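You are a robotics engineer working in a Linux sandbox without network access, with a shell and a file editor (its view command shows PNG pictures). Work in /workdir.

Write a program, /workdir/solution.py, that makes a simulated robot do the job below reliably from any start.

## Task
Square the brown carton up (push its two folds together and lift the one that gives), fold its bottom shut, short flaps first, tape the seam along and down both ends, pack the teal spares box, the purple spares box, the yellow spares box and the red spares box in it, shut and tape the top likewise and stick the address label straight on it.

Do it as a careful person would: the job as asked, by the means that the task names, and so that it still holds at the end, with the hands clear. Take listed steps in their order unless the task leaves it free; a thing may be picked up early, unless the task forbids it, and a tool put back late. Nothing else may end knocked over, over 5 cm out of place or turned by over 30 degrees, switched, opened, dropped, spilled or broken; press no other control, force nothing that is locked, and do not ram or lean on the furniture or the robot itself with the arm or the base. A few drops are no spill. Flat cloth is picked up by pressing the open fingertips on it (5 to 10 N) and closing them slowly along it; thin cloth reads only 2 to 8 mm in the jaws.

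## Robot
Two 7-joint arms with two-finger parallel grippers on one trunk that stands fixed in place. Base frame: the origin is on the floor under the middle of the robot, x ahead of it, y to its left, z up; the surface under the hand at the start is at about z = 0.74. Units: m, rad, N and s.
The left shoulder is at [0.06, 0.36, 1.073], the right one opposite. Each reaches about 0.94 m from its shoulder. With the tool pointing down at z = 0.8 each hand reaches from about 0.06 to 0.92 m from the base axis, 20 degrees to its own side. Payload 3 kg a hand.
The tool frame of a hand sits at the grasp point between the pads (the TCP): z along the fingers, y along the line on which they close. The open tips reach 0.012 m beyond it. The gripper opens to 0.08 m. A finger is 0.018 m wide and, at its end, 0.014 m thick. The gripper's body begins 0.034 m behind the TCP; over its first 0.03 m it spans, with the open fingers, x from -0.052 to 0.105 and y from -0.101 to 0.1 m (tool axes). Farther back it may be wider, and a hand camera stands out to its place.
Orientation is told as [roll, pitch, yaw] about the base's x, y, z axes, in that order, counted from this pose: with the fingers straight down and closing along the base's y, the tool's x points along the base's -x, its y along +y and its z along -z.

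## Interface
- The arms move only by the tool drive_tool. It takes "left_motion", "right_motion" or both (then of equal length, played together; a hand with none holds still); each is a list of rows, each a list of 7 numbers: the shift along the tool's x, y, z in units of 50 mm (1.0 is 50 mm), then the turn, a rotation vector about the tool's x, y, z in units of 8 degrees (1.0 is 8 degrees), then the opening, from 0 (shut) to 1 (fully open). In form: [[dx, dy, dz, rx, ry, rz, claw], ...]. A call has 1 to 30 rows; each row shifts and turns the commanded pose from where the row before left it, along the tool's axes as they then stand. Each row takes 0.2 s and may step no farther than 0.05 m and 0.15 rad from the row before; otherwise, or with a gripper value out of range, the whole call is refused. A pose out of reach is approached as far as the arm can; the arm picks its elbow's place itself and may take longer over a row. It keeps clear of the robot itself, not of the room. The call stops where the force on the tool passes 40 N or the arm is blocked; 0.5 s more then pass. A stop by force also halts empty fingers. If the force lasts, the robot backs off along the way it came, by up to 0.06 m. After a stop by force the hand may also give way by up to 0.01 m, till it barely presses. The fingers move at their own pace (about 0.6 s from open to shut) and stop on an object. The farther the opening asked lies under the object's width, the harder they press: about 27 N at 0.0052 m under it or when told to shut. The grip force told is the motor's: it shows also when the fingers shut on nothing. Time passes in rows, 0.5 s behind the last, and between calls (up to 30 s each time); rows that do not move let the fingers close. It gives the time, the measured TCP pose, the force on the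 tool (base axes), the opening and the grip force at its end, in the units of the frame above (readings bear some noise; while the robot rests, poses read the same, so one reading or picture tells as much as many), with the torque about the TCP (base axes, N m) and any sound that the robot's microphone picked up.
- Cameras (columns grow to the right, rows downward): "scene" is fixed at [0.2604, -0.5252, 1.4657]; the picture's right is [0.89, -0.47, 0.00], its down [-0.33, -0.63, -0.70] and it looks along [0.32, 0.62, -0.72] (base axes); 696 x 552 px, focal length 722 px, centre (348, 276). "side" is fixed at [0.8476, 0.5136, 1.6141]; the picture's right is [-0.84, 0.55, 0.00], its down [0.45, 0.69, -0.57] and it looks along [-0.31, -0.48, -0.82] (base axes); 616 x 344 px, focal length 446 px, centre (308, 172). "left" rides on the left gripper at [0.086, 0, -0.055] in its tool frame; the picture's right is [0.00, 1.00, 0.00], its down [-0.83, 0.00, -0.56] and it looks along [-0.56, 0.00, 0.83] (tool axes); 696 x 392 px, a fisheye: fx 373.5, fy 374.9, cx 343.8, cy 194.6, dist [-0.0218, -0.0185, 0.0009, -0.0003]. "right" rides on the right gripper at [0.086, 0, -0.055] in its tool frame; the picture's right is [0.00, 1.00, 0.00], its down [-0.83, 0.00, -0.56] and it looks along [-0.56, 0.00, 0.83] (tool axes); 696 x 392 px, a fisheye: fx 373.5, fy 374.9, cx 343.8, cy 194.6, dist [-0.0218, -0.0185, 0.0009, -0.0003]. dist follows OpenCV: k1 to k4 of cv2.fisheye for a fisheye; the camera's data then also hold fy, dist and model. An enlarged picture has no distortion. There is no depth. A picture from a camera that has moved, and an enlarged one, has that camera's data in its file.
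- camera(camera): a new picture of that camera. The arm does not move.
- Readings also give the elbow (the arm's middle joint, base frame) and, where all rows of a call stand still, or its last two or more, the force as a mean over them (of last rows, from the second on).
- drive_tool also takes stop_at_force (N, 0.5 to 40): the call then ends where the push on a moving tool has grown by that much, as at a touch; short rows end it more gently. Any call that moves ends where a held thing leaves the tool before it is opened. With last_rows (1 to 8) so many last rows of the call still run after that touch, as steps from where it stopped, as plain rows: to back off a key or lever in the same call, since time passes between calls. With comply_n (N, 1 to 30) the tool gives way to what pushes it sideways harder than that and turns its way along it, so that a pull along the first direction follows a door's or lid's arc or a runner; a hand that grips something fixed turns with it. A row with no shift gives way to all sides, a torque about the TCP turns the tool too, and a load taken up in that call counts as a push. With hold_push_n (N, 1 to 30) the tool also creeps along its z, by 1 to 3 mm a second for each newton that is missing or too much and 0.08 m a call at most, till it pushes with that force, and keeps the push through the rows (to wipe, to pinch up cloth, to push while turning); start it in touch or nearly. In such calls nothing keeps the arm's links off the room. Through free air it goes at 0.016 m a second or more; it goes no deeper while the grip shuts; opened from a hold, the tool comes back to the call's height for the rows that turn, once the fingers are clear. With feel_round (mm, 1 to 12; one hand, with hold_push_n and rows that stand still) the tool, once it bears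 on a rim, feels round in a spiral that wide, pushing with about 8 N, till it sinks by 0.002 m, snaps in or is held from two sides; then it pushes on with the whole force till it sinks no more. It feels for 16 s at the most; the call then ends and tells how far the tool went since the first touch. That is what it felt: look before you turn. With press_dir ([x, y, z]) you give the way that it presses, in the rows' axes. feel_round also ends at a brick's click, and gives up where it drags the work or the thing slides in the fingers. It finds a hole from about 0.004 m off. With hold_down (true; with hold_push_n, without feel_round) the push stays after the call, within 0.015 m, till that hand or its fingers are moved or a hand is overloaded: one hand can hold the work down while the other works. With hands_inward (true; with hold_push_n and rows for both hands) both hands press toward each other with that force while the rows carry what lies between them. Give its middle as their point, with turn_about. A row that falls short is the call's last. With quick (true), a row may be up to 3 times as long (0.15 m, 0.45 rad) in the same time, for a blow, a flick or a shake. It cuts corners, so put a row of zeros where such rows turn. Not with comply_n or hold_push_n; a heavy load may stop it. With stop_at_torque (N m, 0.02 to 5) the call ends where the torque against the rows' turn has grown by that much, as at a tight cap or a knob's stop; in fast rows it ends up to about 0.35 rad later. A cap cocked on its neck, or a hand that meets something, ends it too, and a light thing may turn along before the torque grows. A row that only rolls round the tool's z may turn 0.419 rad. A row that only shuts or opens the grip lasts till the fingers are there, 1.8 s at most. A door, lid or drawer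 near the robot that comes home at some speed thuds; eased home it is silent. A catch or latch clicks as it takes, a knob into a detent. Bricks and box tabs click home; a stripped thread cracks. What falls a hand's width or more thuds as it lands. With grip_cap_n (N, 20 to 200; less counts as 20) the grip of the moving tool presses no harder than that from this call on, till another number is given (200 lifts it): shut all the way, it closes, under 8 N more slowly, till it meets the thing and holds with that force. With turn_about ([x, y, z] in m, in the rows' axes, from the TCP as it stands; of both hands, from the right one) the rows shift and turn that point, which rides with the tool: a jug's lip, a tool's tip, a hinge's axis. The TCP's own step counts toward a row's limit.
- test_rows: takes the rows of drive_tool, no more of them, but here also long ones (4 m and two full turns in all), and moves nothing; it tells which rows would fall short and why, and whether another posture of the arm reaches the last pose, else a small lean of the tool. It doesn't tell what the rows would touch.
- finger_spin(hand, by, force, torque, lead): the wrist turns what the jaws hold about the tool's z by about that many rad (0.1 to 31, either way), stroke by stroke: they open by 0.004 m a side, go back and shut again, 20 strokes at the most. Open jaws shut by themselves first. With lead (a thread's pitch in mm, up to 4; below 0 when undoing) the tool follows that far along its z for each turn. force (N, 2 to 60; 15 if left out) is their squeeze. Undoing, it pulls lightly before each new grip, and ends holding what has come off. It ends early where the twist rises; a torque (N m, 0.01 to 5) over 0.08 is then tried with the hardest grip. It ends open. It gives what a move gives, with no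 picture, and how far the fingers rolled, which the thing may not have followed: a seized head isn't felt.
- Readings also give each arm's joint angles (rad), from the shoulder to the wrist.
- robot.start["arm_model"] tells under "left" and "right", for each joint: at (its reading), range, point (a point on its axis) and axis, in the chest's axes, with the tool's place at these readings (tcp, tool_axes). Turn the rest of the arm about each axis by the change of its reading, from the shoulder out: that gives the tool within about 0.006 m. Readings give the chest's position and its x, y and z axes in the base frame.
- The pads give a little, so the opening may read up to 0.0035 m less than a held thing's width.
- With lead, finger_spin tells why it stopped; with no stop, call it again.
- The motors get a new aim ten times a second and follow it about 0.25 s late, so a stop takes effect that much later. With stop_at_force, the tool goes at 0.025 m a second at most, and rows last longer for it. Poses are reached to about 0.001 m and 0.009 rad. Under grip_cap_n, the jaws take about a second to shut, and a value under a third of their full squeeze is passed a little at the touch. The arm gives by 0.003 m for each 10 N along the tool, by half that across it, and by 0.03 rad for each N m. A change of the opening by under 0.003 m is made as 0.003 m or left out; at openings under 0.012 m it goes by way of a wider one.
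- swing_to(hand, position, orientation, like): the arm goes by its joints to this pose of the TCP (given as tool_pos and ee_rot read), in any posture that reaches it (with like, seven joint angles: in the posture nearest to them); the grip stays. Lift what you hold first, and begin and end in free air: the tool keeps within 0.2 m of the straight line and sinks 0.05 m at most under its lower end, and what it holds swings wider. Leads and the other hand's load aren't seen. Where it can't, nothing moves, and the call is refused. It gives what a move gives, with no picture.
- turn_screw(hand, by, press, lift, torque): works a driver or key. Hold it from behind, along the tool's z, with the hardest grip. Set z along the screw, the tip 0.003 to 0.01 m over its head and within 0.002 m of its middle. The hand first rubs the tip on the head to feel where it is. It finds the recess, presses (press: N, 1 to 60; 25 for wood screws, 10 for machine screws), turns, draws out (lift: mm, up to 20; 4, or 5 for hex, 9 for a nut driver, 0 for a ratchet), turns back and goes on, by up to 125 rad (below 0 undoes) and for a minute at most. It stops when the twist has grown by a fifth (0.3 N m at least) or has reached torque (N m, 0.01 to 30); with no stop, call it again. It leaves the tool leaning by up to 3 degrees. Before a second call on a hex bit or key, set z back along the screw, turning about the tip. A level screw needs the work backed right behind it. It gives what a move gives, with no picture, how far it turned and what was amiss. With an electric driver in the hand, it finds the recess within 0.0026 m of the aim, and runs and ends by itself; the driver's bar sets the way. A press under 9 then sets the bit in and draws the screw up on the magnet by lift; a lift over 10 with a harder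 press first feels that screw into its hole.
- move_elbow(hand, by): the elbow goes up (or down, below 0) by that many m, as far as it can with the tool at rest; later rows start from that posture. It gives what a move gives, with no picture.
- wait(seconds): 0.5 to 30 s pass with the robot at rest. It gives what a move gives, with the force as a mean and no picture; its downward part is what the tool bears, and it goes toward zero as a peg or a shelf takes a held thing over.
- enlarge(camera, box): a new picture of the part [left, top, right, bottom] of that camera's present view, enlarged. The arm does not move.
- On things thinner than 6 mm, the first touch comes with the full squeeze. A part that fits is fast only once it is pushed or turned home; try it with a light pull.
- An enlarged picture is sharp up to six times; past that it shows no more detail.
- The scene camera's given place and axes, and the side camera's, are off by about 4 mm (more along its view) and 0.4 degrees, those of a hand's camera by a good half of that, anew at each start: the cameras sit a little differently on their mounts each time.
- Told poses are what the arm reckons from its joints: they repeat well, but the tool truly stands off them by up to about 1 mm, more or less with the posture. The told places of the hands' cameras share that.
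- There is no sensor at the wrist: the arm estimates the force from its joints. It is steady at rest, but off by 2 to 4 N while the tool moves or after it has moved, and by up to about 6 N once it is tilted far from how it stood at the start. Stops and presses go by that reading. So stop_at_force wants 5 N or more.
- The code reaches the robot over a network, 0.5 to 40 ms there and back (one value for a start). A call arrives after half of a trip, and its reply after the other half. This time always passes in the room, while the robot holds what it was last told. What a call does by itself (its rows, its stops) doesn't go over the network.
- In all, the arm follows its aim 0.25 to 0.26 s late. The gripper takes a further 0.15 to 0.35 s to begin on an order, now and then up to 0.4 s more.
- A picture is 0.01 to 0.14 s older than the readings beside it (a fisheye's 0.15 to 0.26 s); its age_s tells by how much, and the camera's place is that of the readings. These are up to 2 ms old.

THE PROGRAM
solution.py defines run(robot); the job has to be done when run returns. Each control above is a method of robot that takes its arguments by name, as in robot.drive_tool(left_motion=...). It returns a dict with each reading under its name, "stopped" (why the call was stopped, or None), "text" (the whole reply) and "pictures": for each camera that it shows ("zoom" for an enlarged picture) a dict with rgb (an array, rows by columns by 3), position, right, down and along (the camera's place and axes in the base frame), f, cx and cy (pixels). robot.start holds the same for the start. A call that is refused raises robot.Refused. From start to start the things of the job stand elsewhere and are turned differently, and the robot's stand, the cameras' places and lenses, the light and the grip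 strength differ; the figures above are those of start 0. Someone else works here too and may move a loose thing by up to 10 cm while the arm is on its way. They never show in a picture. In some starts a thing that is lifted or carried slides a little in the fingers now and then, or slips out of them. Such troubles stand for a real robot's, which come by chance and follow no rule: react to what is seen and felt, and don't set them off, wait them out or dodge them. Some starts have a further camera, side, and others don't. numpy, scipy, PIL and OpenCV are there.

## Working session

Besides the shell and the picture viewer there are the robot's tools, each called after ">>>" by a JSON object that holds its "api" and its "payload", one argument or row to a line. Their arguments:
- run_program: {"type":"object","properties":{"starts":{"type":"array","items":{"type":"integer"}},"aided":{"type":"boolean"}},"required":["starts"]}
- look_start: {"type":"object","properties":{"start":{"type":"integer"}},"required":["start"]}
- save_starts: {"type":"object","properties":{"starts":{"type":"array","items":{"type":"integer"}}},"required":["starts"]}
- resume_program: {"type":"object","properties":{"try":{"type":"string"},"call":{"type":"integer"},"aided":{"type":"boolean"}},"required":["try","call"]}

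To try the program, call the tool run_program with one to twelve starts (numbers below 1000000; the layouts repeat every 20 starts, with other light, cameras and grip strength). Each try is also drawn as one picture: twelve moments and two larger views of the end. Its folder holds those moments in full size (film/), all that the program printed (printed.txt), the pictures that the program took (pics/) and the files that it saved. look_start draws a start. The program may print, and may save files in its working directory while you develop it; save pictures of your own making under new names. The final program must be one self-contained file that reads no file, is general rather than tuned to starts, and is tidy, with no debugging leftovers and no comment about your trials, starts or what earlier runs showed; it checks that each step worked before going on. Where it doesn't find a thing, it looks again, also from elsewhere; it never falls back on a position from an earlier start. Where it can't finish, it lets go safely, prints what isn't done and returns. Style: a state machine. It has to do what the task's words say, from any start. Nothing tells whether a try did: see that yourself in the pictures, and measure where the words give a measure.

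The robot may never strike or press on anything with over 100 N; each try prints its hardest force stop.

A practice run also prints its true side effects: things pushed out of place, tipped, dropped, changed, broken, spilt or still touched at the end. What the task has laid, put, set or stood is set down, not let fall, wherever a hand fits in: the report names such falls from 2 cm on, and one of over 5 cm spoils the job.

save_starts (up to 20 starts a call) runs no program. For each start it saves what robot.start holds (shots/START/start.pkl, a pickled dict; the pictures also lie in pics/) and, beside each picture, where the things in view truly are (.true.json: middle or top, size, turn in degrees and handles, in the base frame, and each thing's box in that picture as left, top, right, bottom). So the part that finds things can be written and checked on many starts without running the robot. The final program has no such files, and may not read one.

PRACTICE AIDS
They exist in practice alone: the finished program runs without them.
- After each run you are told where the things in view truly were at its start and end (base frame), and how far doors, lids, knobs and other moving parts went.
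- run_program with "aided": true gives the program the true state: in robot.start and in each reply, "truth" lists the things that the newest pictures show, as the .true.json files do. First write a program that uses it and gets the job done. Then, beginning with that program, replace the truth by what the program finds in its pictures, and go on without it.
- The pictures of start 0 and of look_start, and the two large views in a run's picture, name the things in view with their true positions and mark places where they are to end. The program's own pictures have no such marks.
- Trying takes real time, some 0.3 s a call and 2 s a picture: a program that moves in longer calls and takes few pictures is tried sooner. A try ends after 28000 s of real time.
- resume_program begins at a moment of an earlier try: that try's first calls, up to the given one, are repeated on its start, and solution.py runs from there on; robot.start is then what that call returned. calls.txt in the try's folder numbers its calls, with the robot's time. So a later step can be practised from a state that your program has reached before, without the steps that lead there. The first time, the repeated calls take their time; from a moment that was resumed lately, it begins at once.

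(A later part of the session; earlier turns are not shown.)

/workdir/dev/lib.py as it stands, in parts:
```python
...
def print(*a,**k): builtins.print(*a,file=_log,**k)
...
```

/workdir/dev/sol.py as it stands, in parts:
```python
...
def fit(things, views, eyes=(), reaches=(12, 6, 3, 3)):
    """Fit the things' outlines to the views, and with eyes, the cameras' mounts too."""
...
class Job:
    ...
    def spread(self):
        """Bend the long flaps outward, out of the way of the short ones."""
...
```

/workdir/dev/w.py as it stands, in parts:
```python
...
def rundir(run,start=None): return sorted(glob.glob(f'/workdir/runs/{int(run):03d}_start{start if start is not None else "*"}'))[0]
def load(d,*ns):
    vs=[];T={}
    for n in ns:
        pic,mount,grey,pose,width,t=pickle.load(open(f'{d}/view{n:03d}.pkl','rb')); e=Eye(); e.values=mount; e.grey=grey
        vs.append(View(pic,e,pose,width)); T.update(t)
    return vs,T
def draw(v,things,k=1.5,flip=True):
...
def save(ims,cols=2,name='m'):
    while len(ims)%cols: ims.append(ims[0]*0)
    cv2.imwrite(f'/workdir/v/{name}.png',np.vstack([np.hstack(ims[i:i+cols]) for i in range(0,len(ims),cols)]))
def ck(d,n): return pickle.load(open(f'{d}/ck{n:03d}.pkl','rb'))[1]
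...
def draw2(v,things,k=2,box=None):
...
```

```bash
cd /workdir; uptime; ls -l --time-style=+%H:%M:%S runs/123_start75/ck*.pkl | awk '{print $6,$7}' | sed 's/runs.*\///' | tr '\n' ' '; echo; ls -l --time-style=+%H:%M:%S runs/122_start86/ck*.pkl | awk '{print $6,$7}' | sed 's/runs.*\///' | tr '\n' ' '; echo; grep -v "held\|near Gun\|TRIAL" runs/123_start75/log.txt | cut -c1-190 | tail -52
```

```text
 19:57:12 up 17:47,  0 users,  load average: 0.06, 0.02, 0.00
19:15:56 ck179.pkl 19:22:01 ck245.pkl 19:25:00 ck281.pkl 19:26:45 ck302.pkl 19:28:44 ck324.pkl 19:30:54 ck348.pkl 19:33:57 ck374.pkl 19:35:21 ck389.pkl 19:38:31 ck425.pkl 19:44:26 ck498.pkl 19:47:06 ck534.pkl 19:49:36 ck590.pkl 19:50:12 ck606.pkl 19:50:48 ck622.pkl 19:51:21 ck638.pkl 19:51:55 ck654.pkl 19:52:33 ck670.pkl 19:53:20 ck686.pkl 19:54:29 ck702.pkl 
18:36:34 ck406.pkl 18:38:29 ck456.pkl 18:40:30 ck506.pkl 18:43:59 ck556.pkl 18:47:23 ck606.pkl 18:51:17 ck656.pkl 18:54:30 ck706.pkl 
     382 find Carton/So[0.528 -0.091] [27.0 3.0 88.0 88.0 79.0 75.0] s0.83 err[-0.7 -0.3] z0.871 yaw -153.0 bb=90 bw=92 rb=90 lb=98 fb=90 bt=1 rw=88 lw=88
      TRUE [[0.62, -0.467, 0.769], -1.0, 0, [[0.526, -0.482, 0.769]]]
      FALLEN [0.621 -0.466 0.769] [-0.0 -0.0 -1.0] [0.527 -0.483 0.769] s0.86 [(0.86, 0, 0, 0), (0.86, 0, 0, 0), (0.55, 2, -2, 63)]
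[389|882s] tape
     392 find Carton/So[0.529 -0.089] [28.0 2.0 88.0 88.0 82.0 81.0] s0.96 err[0.9 1.0] z0.871 yaw -153.0 fb=90 bb=90 rb=90 lb=98 bw=92 rw=88 lw=88 bt=1 ft=1
     392 find Carton/So[0.529 -0.089] [28.0 2.0 88.0 88.0 85.0 84.0] s0.97 err[0.9 1.0] z0.871 yaw -153.0 fb=90 bb=90 rb=90 lb=98 bw=92 rw=88 lw=88 bt=1 ft=1
     410 MOVED Carton/So[0.521 -0.095] [27.0 2.0 88.0 88.0 82.0 83.0] s0.90 err[-7.7 -4.2] z0.871 yaw -153.0 rb=90 bb=90 fb=90 lb=98 rw=88 bw=92 lw=88
!! tape: the carton has moved
[425|954s] tape
     428 find Carton/So[0.529 -0.09] [28.0 2.0 88.0 88.0 83.0 82.0] s0.96 err[0.8 0.7] z0.871 yaw -153.0 bb=90 fb=90 rb=90 lb=98 bw=92 lw=88 bt=1 ft=1 rw=88
     428 find Carton/So[0.529 -0.09] [28.0 2.0 88.0 88.0 85.0 84.0] s0.95 err[0.8 0.7] z0.871 yaw -153.0 bb=90 fb=90 rb=90 lb=98 bw=92 lw=88 bt=1 ft=1 rw=88
     446 near Carton/So[0.522 -0.093] [27.0 2.0 88.0 88.0 82.0 83.0] s0.89 err[-6.1 -3.0] z0.871 yaw -153.0 bb=90 rb=90 fb=90 lb=98 rw=88 bw=92 lw=88
    467 tape:1977 drive_tool ['snap']  
!! tape: trial
    485 put_down:1618 drive_tool ['snap']  
[498|1084s] tape
     501 find Carton/So[0.528 -0.089] [28.0 3.0 88.0 88.0 81.0 81.0] s0.96 err[0.8 1.0] z0.871 yaw -152.0 bb=90 fb=90 rb=90 lb=98 bw=92 lw=88 bt=1 ft=1 rw=88
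     501 find Carton/So[0.528 -0.089] [28.0 3.0 88.0 88.0 85.0 83.0] s0.96 err[0.8 1.1] z0.871 yaw -152.0 bb=90 fb=90 rb=90 lb=98 bw=92 lw=88 bt=1 ft=1 rw=88
     519 MOVED Carton/So[0.519 -0.094] [28.0 3.0 88.0 88.0 82.0 82.0] s0.87 err[-7.7 -3.5] z0.871 yaw -152.0 rb=90 bb=90 fb=90 lb=98 rw=88 bw=92 lw=88
!! tape: the carton has moved
[534|1158s] tape
     537 find Carton/So[0.528 -0.089] [28.0 2.0 88.0 88.0 81.0 81.0] s0.97 err[1.1 1.3] z0.871 yaw -152.0 fb=90 bb=90 rb=90 lb=98 bw=92 lw=88 ft=1 bt=1 rw=88
     537 find Carton/So[0.528 -0.089] [28.0 2.0 88.0 88.0 85.0 83.0] s0.96 err[1.2 1.3] z0.871 yaw -152.0 fb=90 bb=90 rb=90 lb=98 bw=92 lw=88 ft=1 bt=1 rw=88
     555 near Carton/So[0.522 -0.093] [28.0 3.0 88.0 88.0 82.0 83.0] s0.89 err[-4.8 -2.4] z0.871 yaw -152.0 bb=90 rb=90 fb=90 lb=98 rw=88 bw=92 lw=88
    573 tape:1977 drive_tool  stopped in row 4 (right hand): the force on the tool passed its limit at 40 N (the readings are from 
!! tape: stopped in row 4 (right hand): the force on the tool passed its limit at 40 N (the readings are from after the stop) (hand on the other arm); the commanded pose is now the measured 
[590|1262s] tape
     593 find Carton/So[0.489 -0.111] [32.0 2.0 88.0 88.0 85.0 54.0] s0.92 err[0.4 0.7] z0.871 yaw -148.0 bb=90 rb=90 lb=98 fb=90 bw=92 lw=88 rw=88 bt=2
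     593 find Carton/So[0.489 -0.111] [32.0 2.0 88.0 88.0 87.0 84.0] s0.96 err[0.4 0.8] z0.871 yaw -148.0 bb=90 rb=90 lb=98 fb=90 bw=92 lw=88 rw=88 bt=2
[606|1298s] tape
     609 find Carton/So[0.489 -0.114] [27.0 2.0 88.0 88.0 80.0 79.0] s0.96 err[0.7 0.4] z0.871 yaw -153.0 bb=90 rb=90 lb=98 fb=90 bw=92 lw=88 rw=88 bt=1
     609 find Carton/So[0.489 -0.114] [27.0 2.0 88.0 88.0 87.0 83.0] s0.95 err[0.7 0.4] z0.871 yaw -153.0 bb=90 rb=90 lb=98 fb=90 bw=92 lw=88 rw=88 bt=1
[622|1335s] tape
     625 find Carton/So[0.489 -0.114] [28.0 2.0 88.0 88.0 78.0 79.0] s0.96 err[0.1 1.1] z0.871 yaw -153.0 bb=90 rb=90 lb=98 fb=90 bw=92 lw=88 rw=88 bt=1
     625 find Carton/So[0.489 -0.114] [28.0 2.0 88.0 88.0 86.0 84.0] s0.95 err[0.1 1.1] z0.871 yaw -153.0 bb=90 rb=90 lb=98 fb=90 bw=92 lw=88 rw=88 bt=1
[638|1372s] tape
     641 find Carton/So[0.49 -0.114] [28.0 2.0 88.0 88.0 79.0 79.0] s0.95 err[1.0 0.3] z0.871 yaw -153.0 bb=90 rb=90 lb=98 fb=90 bw=92 lw=88 rw=88 bt=1
     641 find Carton/So[0.49 -0.114] [28.0 2.0 88.0 88.0 86.0 82.0] s0.95 err[1.1 0.4] z0.871 yaw -153.0 bb=90 rb=90 lb=98 fb=90 bw=92 lw=88 rw=88 bt=1
[654|1410s] tape
     657 find Carton/So[0.489 -0.113] [28.0 2.0 88.0 88.0 55.0 79.0] s0.91 err[0.8 0.6] z0.871 yaw -153.0 bb=90 rb=90 lb=97 fb=90 bw=92 lw=88 rw=88 bt=1
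     657 find Carton/So[0.489 -0.113] [28.0 2.0 88.0 88.0 87.0 84.0] s0.95 err[0.8 0.7] z0.871 yaw -153.0 bb=90 rb=90 lb=97 fb=90 bw=92 lw=88 rw=88 bt=1
[670|1447s] tape
     673 find Carton/So[0.49 -0.114] [28.0 2.0 88.0 88.0 79.0 79.0] s0.96 err[0.6 0.8] z0.871 yaw -153.0 bb=90 rb=90 lb=97 fb=90 bw=92 lw=88 rw=88 bt=1
     673 find Carton/So[0.49 -0.114] [28.0 2.0 88.0 88.0 87.0 84.0] s0.95 err[0.7 0.8] z0.871 yaw -153.0 bb=90 rb=90 lb=97 fb=90 bw=92 lw=88 rw=88 bt=1
[686|1484s] tape
     689 find Carton/So[0.489 -0.113] [28.0 2.0 88.0 88.0 49.0 79.0] s0.91 err[1.1 0.6] z0.871 yaw -153.0 bb=90 rb=90 lb=97 fb=90 bw=92 lw=88 rw=88 bt=1
     689 find Carton/So[0.489 -0.113] [28.0 2.0 88.0 88.0 87.0 84.0] s0.95 err[1.1 0.6] z0.871 yaw -153.0 bb=90 rb=90 lb=97 fb=90 bw=92 lw=88 rw=88 bt=1
[702|1520s] tape
     705 find Carton/So[0.489 -0.114] [28.0 2.0 88.0 88.0 79.0 79.0] s0.95 err[1.0 0.1] z0.871 yaw -153.0 bb=90 rb=90 lb=97 fb=90 bw=92 lw=88 rw=88 bt=1
     705 find Carton/So[0.489 -0.114] [28.0 2.0 88.0 88.0 87.0 84.0] s0.95 err[1.0 0.1] z0.871 yaw -153.0 bb=90 rb=90 lb=97 fb=90 bw=92 lw=88 rw=88 bt=1
!! Not done: tape its bottom, pack the boxes, fold its top shut, tape its top, stick the label on, put the tape gun back
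END done 2 {('tape', 0, 4): 9} 1558s
```

```bash
cd /workdir; dev/T 123 75 570 574 | cut -c1-150; dev/T 123 75 606 621 | sed -E 's/ T\[[^]]*\]//g' | cut -c1-170; grep -h "shift_carton" runs/11[06]_*/trace.txt | head -3 | cut -c1-80; cat > dev/x2.py <<'E'
from w import *
d=rundir(123,75); (v,),T=load(d,410); c=ck(d,389)['carton']
c.values[:]=c.prior[:]=[0.529,-0.089,28,2,88,88,85,84]
a=draw2(v,[c],1.0); c.spread[3],c.spread[4:]=.5,3; fit([c],[v],reaches=(12,6,6)); print(c.values,c.support)
save([a,draw(v,[c],1.0)],2)
E
cd dev; python3 x2.py
```

```text
570 tape:1977 R[.584 -.06 1.069] F[1.6 8.6 -1.3] T[.68 -.36 .79] w.0238 g19.9  
571 wait:244 L[.499 -.107 .937] F[-7.8 -3.6 15.1] T[.1 -.2 -.02] w.056 g.4 R[.584 -.06 1.069] F[1.5 8.6 -1.2] T[.71 -.37 .8] w.0238 g2.2  
572 tape:1977 R[.579 -.063 1.081] F[12.6 11.9 -29.9] T[1.99 -1.17 1.07] w.0222 g19.7  
573 tape:1977 R[.579 -.063 1.087] F[7.9 5.8 -6.7] T[-.02 .24 1.13] w.0222 g2.2  stopped in row 4 (right hand): the force on the tool passed its limit 
574 wait:244 L[.501 -.111 .947] F[-1.0 -.9 -.2] T[-.01 -.19 -.01] w.0559 g.0 R[.579 -.063 1.086] F[4.8 6.5 -6.7] T[.12 .09 .81] w.0222 g2.1  
606 rest:266 R[.54 -.31 1.089] F[.6 -1.8 -1.0] w.08 g.0  
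607 look:1492 L[.555 .057 1.201] F[.6 .5 -.2] w.08 g.1 R[.514 -.238 1.202] F[.7 .0 -.1] w.08 g.1  
610 rest:266 L[.54 .301 1.09] F[1.0 -1.5 1.2] w.08 g.2  
611 rest:266 R[.54 -.311 1.09] F[-.2 -.9 -.2] w.08 g.1  
612 shift_carton:1876 L[.433 -.005 .956] F[.4 -.6 .2] w.08 g.1 R[.546 -.222 .956] F[1.8 1.3 -1.1] w.08 g.1  
613 clasp:1863 L[.432 -.005 .896] F[1.1 -.9 .0] w.08 g.1 R[.546 -.223 .896] F[2.7 1.4 -.6] w.08 g.1  
614 clasp:1865 L[.443 -.024 .895] F[-.1 -.1 -1.0] w.08 g.0 R[.536 -.203 .896] F[2.8 1.7 -1.0] w.08 g.1  
615 clasp:1867 L[.445 -.028 .894] F[-5.7 9.7 -1.0] w.08 g.0 R[.535 -.201 .897] F[8.4 -8.5 -1.7] w.08 g.1  
616 shift_carton:1878 L[.492 -.003 .903] F[-6.3 7.8 -.7] w.08 g.1 R[.58 -.178 .905] F[7.0 -8.1 -.4] w.08 g.0  
617 shift_carton:1880 L[.493 -.003 .896] F[-4.8 8.9 .1] w.08 g.1 R[.581 -.178 .897] F[6.9 -7.8 -1.0] w.08 g.1  
618 shift_carton:1881 L[.48 .02 .975] F[1.2 -1.0 -2.2] w.08 g.0 R[.592 -.2 .976] F[2.4 2.3 -2.2] w.08 g.0  
619 rest:264 L[.48 .019 1.069] F[.0 -.3 -2.4] w.08 g.0  
620 rest:266 L[.54 .299 1.09] F[.9 -1.4 -.2] w.08 g.1  
621 rest:264 R[.591 -.198 1.069] F[2.7 1.7 -1.3] w.08 g.1  
254 583s shift_carton:1867>rest:271 L[0.54 0.3 1.09] F[0.6 -0.5 1.3] T[-0.05 0.0
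255 586s shift_carton:1867>rest:271 R[0.54 -0.31 1.09] F[0.8 0.3 -0.7] T[-0.04 0
256 590s lay_down:2053>shift_carton:1868 L[0.476 0.021 0.956] F[-0.6 -1.1 4.3] T
[ 0.5209 -0.0947 27.1434  2.0961 88.     88.     81.9399 83.1556] 0.8940677966101694
```

View /workdir/v/m.png

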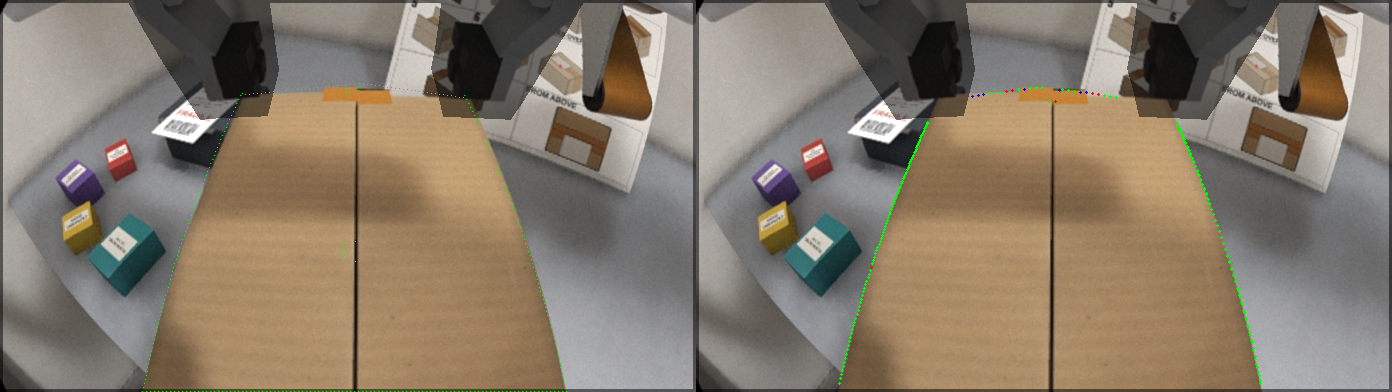

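```bash
cd /workdir; ls dev | head -50; cmp solution.py dev/good_117.py && echo same; wc -l src/*.py; grep -n "def " src/p5_job.py
```

```text
B
D
L
S
T
__pycache__
c1.py
c2.py
e.py
e1.py
ed.py
ends.py
exp.py
fin.py
g1.py
good_110.py
good_117.py
gt.py
gun0.npy
gun1.npy
gun10.npy
gun11.npy
gun12.npy
gun13.npy
gun14.npy
gun15.npy
gun16.npy
gun17.npy
gun18.npy
gun19.npy
gun2.npy
gun3.npy
gun4.npy
gun5.npy
gun6.npy
gun7.npy
gun8.npy
gun9.npy
harness.py
k1.py
k10.py
k4.py
k5.py
k6.py
k7.py
k8.py
k9.py
kin.py
lay.py
lay2.py
same
     3 src/build.py
   272 src/p1_base.py
   301 src/p2_vision.py
   341 src/p3_things.py
   484 src/p4_poses.py
   804 src/p5_job.py
  2205 total
17:    def __init__(self, robot):
34:    def run(self):
55:    def may_enter(self, state):
61:    def let_go(self):
89:    def shoot(self, *hands):
93:    def look(self, **goals):
97:    def overview(self, yaw=0):
105:    def find(self, thing, views):
126:    def still_there(self, thing, views):
133:    def locate(self, *things):
144:    def look_at_carton(self, *guesses):
161:    def look_at_flaps(self, *angles):
166:    def carton_stays(self, *hands):
173:    def come_to_carton(self, left, right):
181:    def reach_down(self, hand, grasp):
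188:    def pick_up(self, hand, thing, grasp, width):
199:    def check_hold(self, *views):
206:    def check_gun_hold(self, *views):
212:    def put_down(self, place):
237:    def view_gun(self):
240:    def take_box(self, box, packing, obstacles):
254:    def take_gun(self):
273:    def shift_gun(self, distance):
282:    def fixed(self):
285:    def others(self, box):
288:    def stages(self, place):
294:    def work_sweep(self, place):
301:    def choose_place(self):
303:        def merit(shift):
311:    def opening_sweep(self, flat):
317:    def make_room(self, points):
337:    def drag(self, **ways):
339:        def short_of(k, distance):
348:    def survey(self):
369:    def find_fallen_gun(self):
387:    def right_gun(self):
395:        def merit(goals):
418:    def clear(self):
439:    def square(self):
462:    def clasp(self, beside):
473:    def shift_carton(self, place):
486:    def turn_over(self, turn, end):
500:    def stand_up(self):
514:    def spread(self):
526:    def fold_short(self):
541:    def fold_long(self):
557:    def tape(self):
592:    def roll(self, top, *path, step=0.008):
601:    def tape_far_end(self, top):
621:    def tape_near_end(self, top):
645:    def check_tape(self):
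659:    def lay_down(self):
672:    def set_upright(self):
681:    def pack(self):
702:    def set_in(self, box):
728:    def stick_label(self):
739:    def peel_label(self):
761:    def lay_label(self, spot):
783:    def press_label(self, spot):
792:    def finish(self):
803:def run(robot):
```

```bash
cd /workdir; cat src/p5_job.py | sed -n 1,420p
```

```text
# ------------------------------------------------------------------- the job

# The angles at which each flap is looked for, by its index among the carton's values.
FLAP_ANGLES = {6: (-14, 5, 25, 50, 88), 7: (-14, 5, 25, 50, 88), 4: (0, 88), 5: (0, 88)}
USUAL_PLACE = Frame(0.535, -0.09, 27)   # where both arms reach all round the carton
TAPE_LEG = 0.042                        # how far the tape goes down each end
PILE_LIMIT = 0.096                      # higher boxes would keep the flaps from shutting
LABEL_OFFSET = 0.039                    # the label's middle lies this far beside the seam
STEPS = ['square the carton up', 'fold its bottom shut', 'tape its bottom', 'pack the boxes',
         'fold its top shut', 'tape its top', 'stick the label on']
MOST_VISITS = {'clear': 18, 'pack': 7, 'tape': 8, 'right_gun': 12}      # 5 for the other states


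class Job:
    """The state machine: each state is a method that returns the next one."""

    def __init__(self, robot):
        self.robot = robot
        self.arms = Arms(robot)
        self.eyes = {hand: Eye() for hand in HANDS}
        self.carton, self.label = FlatCarton(), Label()
        self.leaflet, self.wall, self.gun = Leaflet(), Wall(), Gun()
        self.boxes = [Box(colour, size) for colour, size in BOX_SIZES.items()]
        self.place = USUAL_PLACE
        self.gun_place = None           # where the gun is put down
        self.parked = 0.0               # how far that is to the right of where it belongs
        self.piles = {-1: 0.0, 1: 0.0}  # the heights of the boxes in each half of the carton
        self.held = None
        self.taped = False              # tape has been laid, but not yet looked at
        self.done = 0                   # how many of the STEPS
        self.visits = Counter()
        self.state = self.survey

    def run(self):
        while self.state:
            if self.gun.dropped and self.may_enter(self.right_gun):
                state = self.right_gun
            elif self.may_enter(self.state):
                state = self.state
            else:
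                break
            try:
                self.state = state()
                self.arms.rest(*HANDS)
            except (Trouble, self.robot.Refused) as trouble:
                print(f'{state.__name__}: {trouble}')
                if not self.let_go():
                    break
        undone = STEPS[self.done:]
        if self.gun.dropped or self.parked:
            undone.append('put the tape gun back')
        if undone:
            print('Not done:', ', '.join(undone))

    def may_enter(self, state):
        """Count a visit; False if the state has been tried too often without progress."""
        visit = state.__name__, self.done // 3, len(self.boxes)
        self.visits[visit] += 1
        return self.visits[visit] <= MOST_VISITS.get(state.__name__, 5)

    def let_go(self):
        """Put down what is held and take both hands away; False if that fails."""
        arms = self.arms
        for attempt in range(4):
            try:
                arms.wait(1.5)
                arms.settle(*HANDS)
                if self.held and arms.width(self.held.hand) < 0.005:
                    self.held.thing.dropped, self.held, arms.way_back = True, None, {}
                for hand in HANDS:
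                    if arms.width(hand) > arms.grip[hand] * OPENING + 0.005 and not self.held:
                        arms.go(hand, Goal(grip=min(arms.width(hand) / OPENING + 0.2, 1.0)), hold=3)
                if attempt % 2 == 0:
                    if arms.way_back:
                        arms.move(**arms.way_back, step=0.01, hold=3)
                    arms.move(**{hand: backed(Goal(*arms.aim[hand]), 0.025) for hand in HANDS
                                 if not (self.held and self.held.hand == hand)}, step=0.01)
                if self.held:
                    thing = self.held.thing
                    self.put_down(self.gun_place if thing is self.gun else thing)
                arms.rest(*HANDS)
                return True
            except (Trouble, self.robot.Refused) as trouble:
                print(f'letting go: {trouble}')
        return False

    # ---- looking

    def shoot(self, *hands):
        return [View(self.robot.camera(camera=hand)['pictures'][hand], self.eyes[hand],
                     self.arms.pose(hand), self.arms.width(hand)) for hand in hands]

    def look(self, **goals):
        self.arms.travel(**{hand: unstretched(hand, goal) for hand, goal in goals.items()}, hold=1)
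        return self.shoot(*goals)

    def overview(self, yaw=0):
        views = []
        for ahead, tilt in ((-0.06, 2), (0.13, 20)):
            views += self.look(**{
                hand: viewpoint(Frame(0.55, s * 0.26, yaw)(ahead), 0.53 / cos(tilt), yaw, tilt)
                for hand, s in SIDE.items()})
        return views

    def find(self, thing, views):
        """Fit a thing where it was, else search near there, then everywhere; True if found."""
        if isinstance(thing, Box) and thing.dropped:
            found = [box for box in thing.stances() if self.find(box, views)]
            if found:
                vars(thing).update(vars(max(found, key=lambda box: box.support)))
            return bool(found)
        before = thing.values.copy()
        for radius in (0, 0.13, 3):
            allowed = around(before, radius)
            if isinstance(thing, Box):
                gun = self.gun.frame
                allowed &= ~around(gun(*ROLL), 0.07) & ~around(gun(-0.09), 0.08)
            if allowed.any():
                thing.search(views, allowed)
            fit([thing], views)
            if thing.support > (FOUND if radius and not thing.dropped else SURE):
                return True
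        thing.values[:] = thing.prior[:] = before
        return False

    def still_there(self, thing, views):
        """Refine a thing's place from close by; True if it has not been moved."""
        before = thing.values.copy()
        fit([thing], views, reaches=(12, 6, 6))
        shift = thing.values - before
        return thing.support > FOUND and np.hypot(*shift[:2]) < 0.008 and abs(shift[2]) < 6

    def locate(self, *things):
        """Find things on the table, looking from other sides for those that are missed."""
        for yaw in (0, 70, -70):
            views = self.overview(yaw)
            things = [thing for thing in things if not self.find(thing, views)]
            if not things:
                return
        for thing in things:
            thing.dropped = isinstance(thing, (Box, Gun))
        raise Trouble('not found: ' + ', '.join(type(thing).__name__ for thing in things))

    def look_at_carton(self, *guesses):
        """See which of the guesses the carton is, where it is, and how its flaps stand."""
        views, frame = [], self.carton.frame
        for swing in (35, -25):
            views += self.look(**{
                hand: viewpoint(frame(z=guesses[0].middle), 0.45, frame.yaw - s * 90 - swing, 32)
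                for hand, s in SIDE.items()})
            found = [guess for guess in guesses if self.find(guess, views)]
            if found:
                self.carton = carton = max(found, key=lambda guess: guess.support)
                if isinstance(carton, Carton) and not carton.lying:
                    for k, angles in FLAP_ANGLES.items():
                        try_values(carton, views, k, angles, margin=200)
                    fit([carton], views)
                return carton
        raise Trouble('the carton is not as it should be')

    def look_at_flaps(self, *angles):
        """Look at the standing carton, expecting its flaps at one of these (short, long) angles."""
        frame, shut = self.carton.frame, self.carton.shut
        return self.look_at_carton(*(Carton(frame, False, shut, *flaps) for flaps in angles))

    def carton_stays(self, *hands):
        """True if these hands' cameras show the carton as it was last seen."""
        seen = copy.deepcopy(self.carton)
        seen.prior[:] = seen.values
        seen.spread[3], seen.spread[4:] = 0.5, 3.0
        return self.still_there(seen, self.shoot(*hands))

    def come_to_carton(self, left, right):
        """Travel to goals near the carton, and see that it is still there."""
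        self.arms.travel(left, right, hold=1)
        if not self.carton_stays(*HANDS):
            raise Trouble('the carton has moved')

    # ---- picking and placing

    def reach_down(self, hand, grasp):
        arms = self.arms
        arms.settle(hand)
        arms.go(hand, backed(grasp, 0.07))
        if arms.go(hand, grasp, step=0.01, hold=1, touch=12):
            raise Trouble('the fingers met something on the way down')

    def pick_up(self, hand, thing, grasp, width):
        """Shut the fingers on a thing of that width and lift it."""
        arms = self.arms
        arms.go(hand, grasp._replace(grip=0.0), hold=4)
        if not width - 0.005 < arms.width(hand) < width + 0.003:
            arms.go(hand, [grasp, grasp], hold=3)
            raise Trouble(f'the {hand} hand did not get hold of the thing')
        self.held = Held(thing, hand, grasp)
        self.check_hold()
        arms.go(hand, lifting(thing, grasp), step=0.015, turn=5.0)

    def check_hold(self, *views):
        """See that the held thing is still there, and how it has slid in the fingers."""
        hand = self.held.hand
        if self.arms.width(hand) < 0.005:
            raise Trouble(f'the {hand} hand has lost what it held')
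        self.held.follow([*views, *self.shoot(hand)], self.arms.pose(hand), self.arms.width(hand))

    def check_gun_hold(self, *views):
        self.check_hold(*views)
        held = self.held
        if held.support < 0.4 or abs(held.values[0]) > 0.006 or abs(held.values[3]) > 8:
            raise Trouble('the tape gun has slid in the fingers')

    def put_down(self, place):
        """Set the held thing down so that it lies like place, a thing of its kind."""
        arms, held = self.arms, self.held
        grasp = carried(held.grasp, held.thing, place)
        way = lifting(place, grasp)[::-1]
        here = arms.aim[held.hand][0]
        if held.thing is self.gun:
            if self.carton.frame.to_local(here)[1] > -0.12:
                arms.go('right', [Goal(at_height(here, GUN_HEIGHT)),
                                  way[0]._replace(p=at_height(way[0].p, GUN_HEIGHT))])
            self.check_hold()
            arms.go('right', held.corrected(way[0]), hold=1)
        else:
            arms.travel(left=way[0]._replace(p=way[0].p + 0.03 * UP), hold=1)
        self.check_hold()
        held.values[4] = 0.0            # what has sprung in the jaws springs back on the table
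        arms.go(held.hand, [held.corrected(goal) for goal in way[:-1]], step=0.015, turn=5.0)
        arms.go(held.hand, held.corrected(grasp), step=0.005, hold=2, touch=12)
        arms.go(held.hand, Goal(grip=grasp.grip), hold=3)
        self.held = None
        held.thing.values[:] = held.thing.prior[:] = place.values
        arms.go(held.hand, backed(Goal(*arms.aim[held.hand]), 0.08), step=0.02)
        if held.thing is self.gun:
            self.gun.dropped = not self.still_there(self.gun, self.view_gun())

    def view_gun(self):
        return self.look(right=viewpoint(self.gun.frame(-0.02), 0.3, self.gun.frame.yaw + 90, 8))

    def take_box(self, box, packing, obstacles):
        """Take a box with the left hand, after a last look at it."""
        grasp = best_grasp(box, packing, obstacles)
        if grasp is None:
            raise Trouble(f'no room for the hand at the {box.colour} box')
        before = copy.deepcopy(box)
        box.failed_grasps.append(grasp)
        if not self.still_there(box, self.look(left=backed(grasp, 0.13)._replace(grip=1.0))):
            raise Trouble(f'the {box.colour} box has moved')
        grasp = carried(grasp, before, box)
        self.reach_down('left', grasp)
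        self.pick_up('left', box, grasp, box.size[abs(box.frame.R.T @ grasp.R[:, 1]).argmax()])
        box.failed_grasps = []

    def take_gun(self):
        """Take the gun with a finger against its roll, which keeps it from prying the jaws open."""
        arms, gun = self.arms, self.gun
        if gun.dropped:
            raise Trouble('the tape gun does not lie ready')
        views = self.view_gun()
        if not self.still_there(gun, views):
            self.locate(gun)
            raise Trouble('the tape gun has moved')
        if not self.still_there(gun, views + self.look(right=on_handle(gun, -0.012, 0.2, 1.0))):
            raise Trouble('the tape gun has moved')
        if astray(gun.frame, self.gun_place.frame):
            self.gun_place = Gun(*gun.values)
        self.reach_down('right', on_handle(gun, -0.012))
        arms.go('right', Goal(grip=0.34), hold=3)
        arms.go('right', on_handle(gun, 0.005, grip=0.34), step=0.004, hold=1)
        gun.values[:2] = gun.frame(0.005)[:2]
        self.pick_up('right', gun, on_handle(gun), 0.023)

    def shift_gun(self, distance):
        """Set the gun down that much further to the right."""
        self.take_gun()
        self.gun_place.values[1] -= distance
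        self.parked += distance
        self.put_down(self.gun_place)

    # ---- making room

    def fixed(self):
        return [self.label, self.leaflet, self.wall]

    def others(self, box):
        return [*self.fixed(), self.gun, *(other for other in self.boxes if other is not box)]

    def stages(self, place):
        """The carton at a working place: on its open top, on its side and upright."""
        return (Carton(place, lying=False, shut=False),
                Carton(Frame(*place.origin[:2], 8), lying=True, shut=True),
                Carton(place, lying=False, shut=True, long=-15))

    def work_sweep(self, place):
        """Points of the room that the work at a place needs once the carton stands."""
        inverted, lying, upright = self.stages(place)
        taping = gun_at(upright.top, HALF_LENGTH + 0.03, -TAPE_LEG, -8)
        return np.concatenate([LAY_DOWN.sweep(inverted, lying), SET_UPRIGHT.sweep(lying, upright),
                               gun_points(taping), hand_points([beside_seam(upright.top, 0)])])

    def choose_place(self):
        """The working place nearest to the usual one that keeps clear of the fixed things."""
        def merit(shift):
            place = Frame(*(USUAL_PLACE.origin[:2] + shift), USUAL_PLACE.yaw)
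            room = min(clearance(self.work_sweep(place), self.fixed()),
                       clearance(hand_points(label_pinch(self.label)), self.stages(place)[2:]))
            return min(room, 0.015) - 0.05 * np.hypot(*shift), *place.origin[:2]
        _, x, y = max(map(merit, product((0, -0.025, -0.05), np.arange(-0.08, 0.03, 0.02))))
        return Frame(x, y, USUAL_PLACE.yaw)

    def opening_sweep(self, flat):
        """Points of the room that squaring the carton and standing it up need."""
        standing = STAND_UP.sweep(Carton(flat, lying=True, shut=False), self.stages(self.place)[0])
        return np.concatenate([squaring_sweep(flat), standing,
                               body_points(FlatCarton(*flat.origin[:2], flat.yaw))])

    def make_room(self, points):
        """Move the gun or one box out of the way; False if that would not help."""
        if clearance(points, [self.gun]) < ROOM / 2:
            for distance in np.arange(0.02, 0.15, 0.01):
                if clearance(points, [Gun(*(self.gun.values - vec(0, distance, 0)))]) > 2 * ROOM:
                    break
            self.shift_gun(distance)
            return True
        room = Room(points, self.carton, self.stages(self.place)[2], [*self.fixed(), self.gun])
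        move = room.next_move(self.boxes)
        if move and move.drag:
            self.drag(left=move.drag)
        elif move:
            box = move.box
            self.take_box(box, False, [self.carton, *self.others(box)])
            lying, self.held.grasp = laid_flat(box, self.held.grasp)
            box.size, box.values[2] = lying.size, lying.frame.yaw
            self.put_down(move.moved)
        return move is not None

    def drag(self, **ways):
        """Press the fingertips on a thing and draw it along; each hand has a list of goals."""
        def short_of(k, distance):
            return {hand: backed(way[k], distance) for hand, way in ways.items()}
        self.arms.travel(**short_of(0, 0.05))
        self.arms.move(**short_of(0, 0.008), step=0.01, hold=1)
        self.arms.move(**ways, step=0.004, turn=1.0, hold=1)
        self.arms.move(**short_of(-1, 0.05), step=0.02)

    # ---- states

    def survey(self):
        """Find all things, and learn from several views how the cameras sit."""
        things = [self.carton, self.label, self.leaflet, self.gun, *self.boxes]
        views = self.overview()
        self.wall.measure(views[::2])
        for thing in things:
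            self.find(thing, views)
        for yaw in (-75, 85):
            views += self.look(left=viewpoint(vec(0.58, 0.22, TABLE), 0.38, yaw, 10),
                               right=viewpoint(vec(0.58, -0.3, TABLE), 0.38, yaw, 10))
        missed = [thing for thing in things if not self.find(thing, views)]
        seen = [thing for thing in things if thing not in missed + [self.leaflet]]
        fit(seen, views, self.eyes.values(), (10, 6, 4, 3))
        fit([self.leaflet], views)
        if missed:
            self.locate(*missed)
        self.gun_place = Gun(*self.gun.values)
        self.place = self.choose_place()
        self.arms.resting['right'][1] = self.place.origin[1] - 0.22
        return self.clear

    def find_fallen_gun(self):
        """Search the table for the gun in each of the ways that it may lie."""
        views = self.overview()[1::2]
        views += self.look(right=viewpoint(GUN_STATION(y=0.05), 0.45, -70, 10))
        self.find(self.carton, views)
        guesses = [FallenGun(*stance) for stance in FallenGun.stances]
        for guess in guesses:
            guess.search(views, around(GUN_STATION(), 0.45))
        for yaw in (70, 0):
            fit(guesses, views, reaches=(12, 6))
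            gun = max(guesses, key=lambda guess: guess.likeness(views))
            views += self.look(right=viewpoint(gun.point(HANDLE), 0.35, yaw, 12))
        fit(guesses, views, reaches=(12, 6, 3))
        gun = max(guesses, key=lambda guess: guess.likeness(views))
        if gun.likeness(views) < 0.25:
            raise Trouble('the tape gun is not to be seen')
        return gun

    def right_gun(self):
        """Put the fallen gun back as it lay."""
        arms, place, tried = self.arms, self.gun_place, self.gun.failed_grasps
        gun = self.find_fallen_gun()
        if gun.side[2] > cos(8) and not astray(gun.frame, place.frame, 0.025, 8):
            self.gun = Gun(*gun.values[:3])
            return self.state

        def merit(goals):
            near = [backed(goals[0], 0.1), backed(goals[0], 0.05), *goals[:2]]
            room = clearance(arm_points(near, 'right'), [self.carton, *self.fixed()])
            return (min(room, 0.015) - 0.004 * np.hypot(*goals[0].R[:2, 2])
                    - 0.015 * (not goals[0].grip)
                    - max(strain('right', goal) for goal in near + goals)
                    - 0.02 * sum(apart(goals[0], goal) < 0.015 for goal in tried))
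        way, choices = ((toppling, [(0, 0), (30, 180)]) if gun.on_edge else
                        (righting, [(0, 0), (0, 180), (25, 0), (25, 180), (-25, 0)]))
        ways = [way(gun, place, *choice) for choice in choices]
        if np.linalg.norm((gun.point(ROLL) - FREE_SPOT)[:2]) > 0.09:
            ways += [freeing(gun, yaw) for yaw in (-15, 27, 70)]
        first, *rest = max(ways, key=merit)
        tried.append(first)
        arms.travel(right=backed(first, 0.1))
        self.reach_down('right', first)
        arms.go('right', Goal(grip=0.0), hold=4)
        if arms.width('right') > 0.012 or not first.grip:
            arms.go('right', rest, step=0.01, turn=5.0, hold=2)
        arms.go('right', Goal(grip=first.grip), hold=3)
        arms.go('right', backed(Goal(*arms.aim['right']), 0.06), step=0.01)
        return self.state

    def clear(self):
        """Make room round the flat carton and at the working place, and draw it straight."""
        self.locate(self.carton, self.gun, *self.boxes)
```

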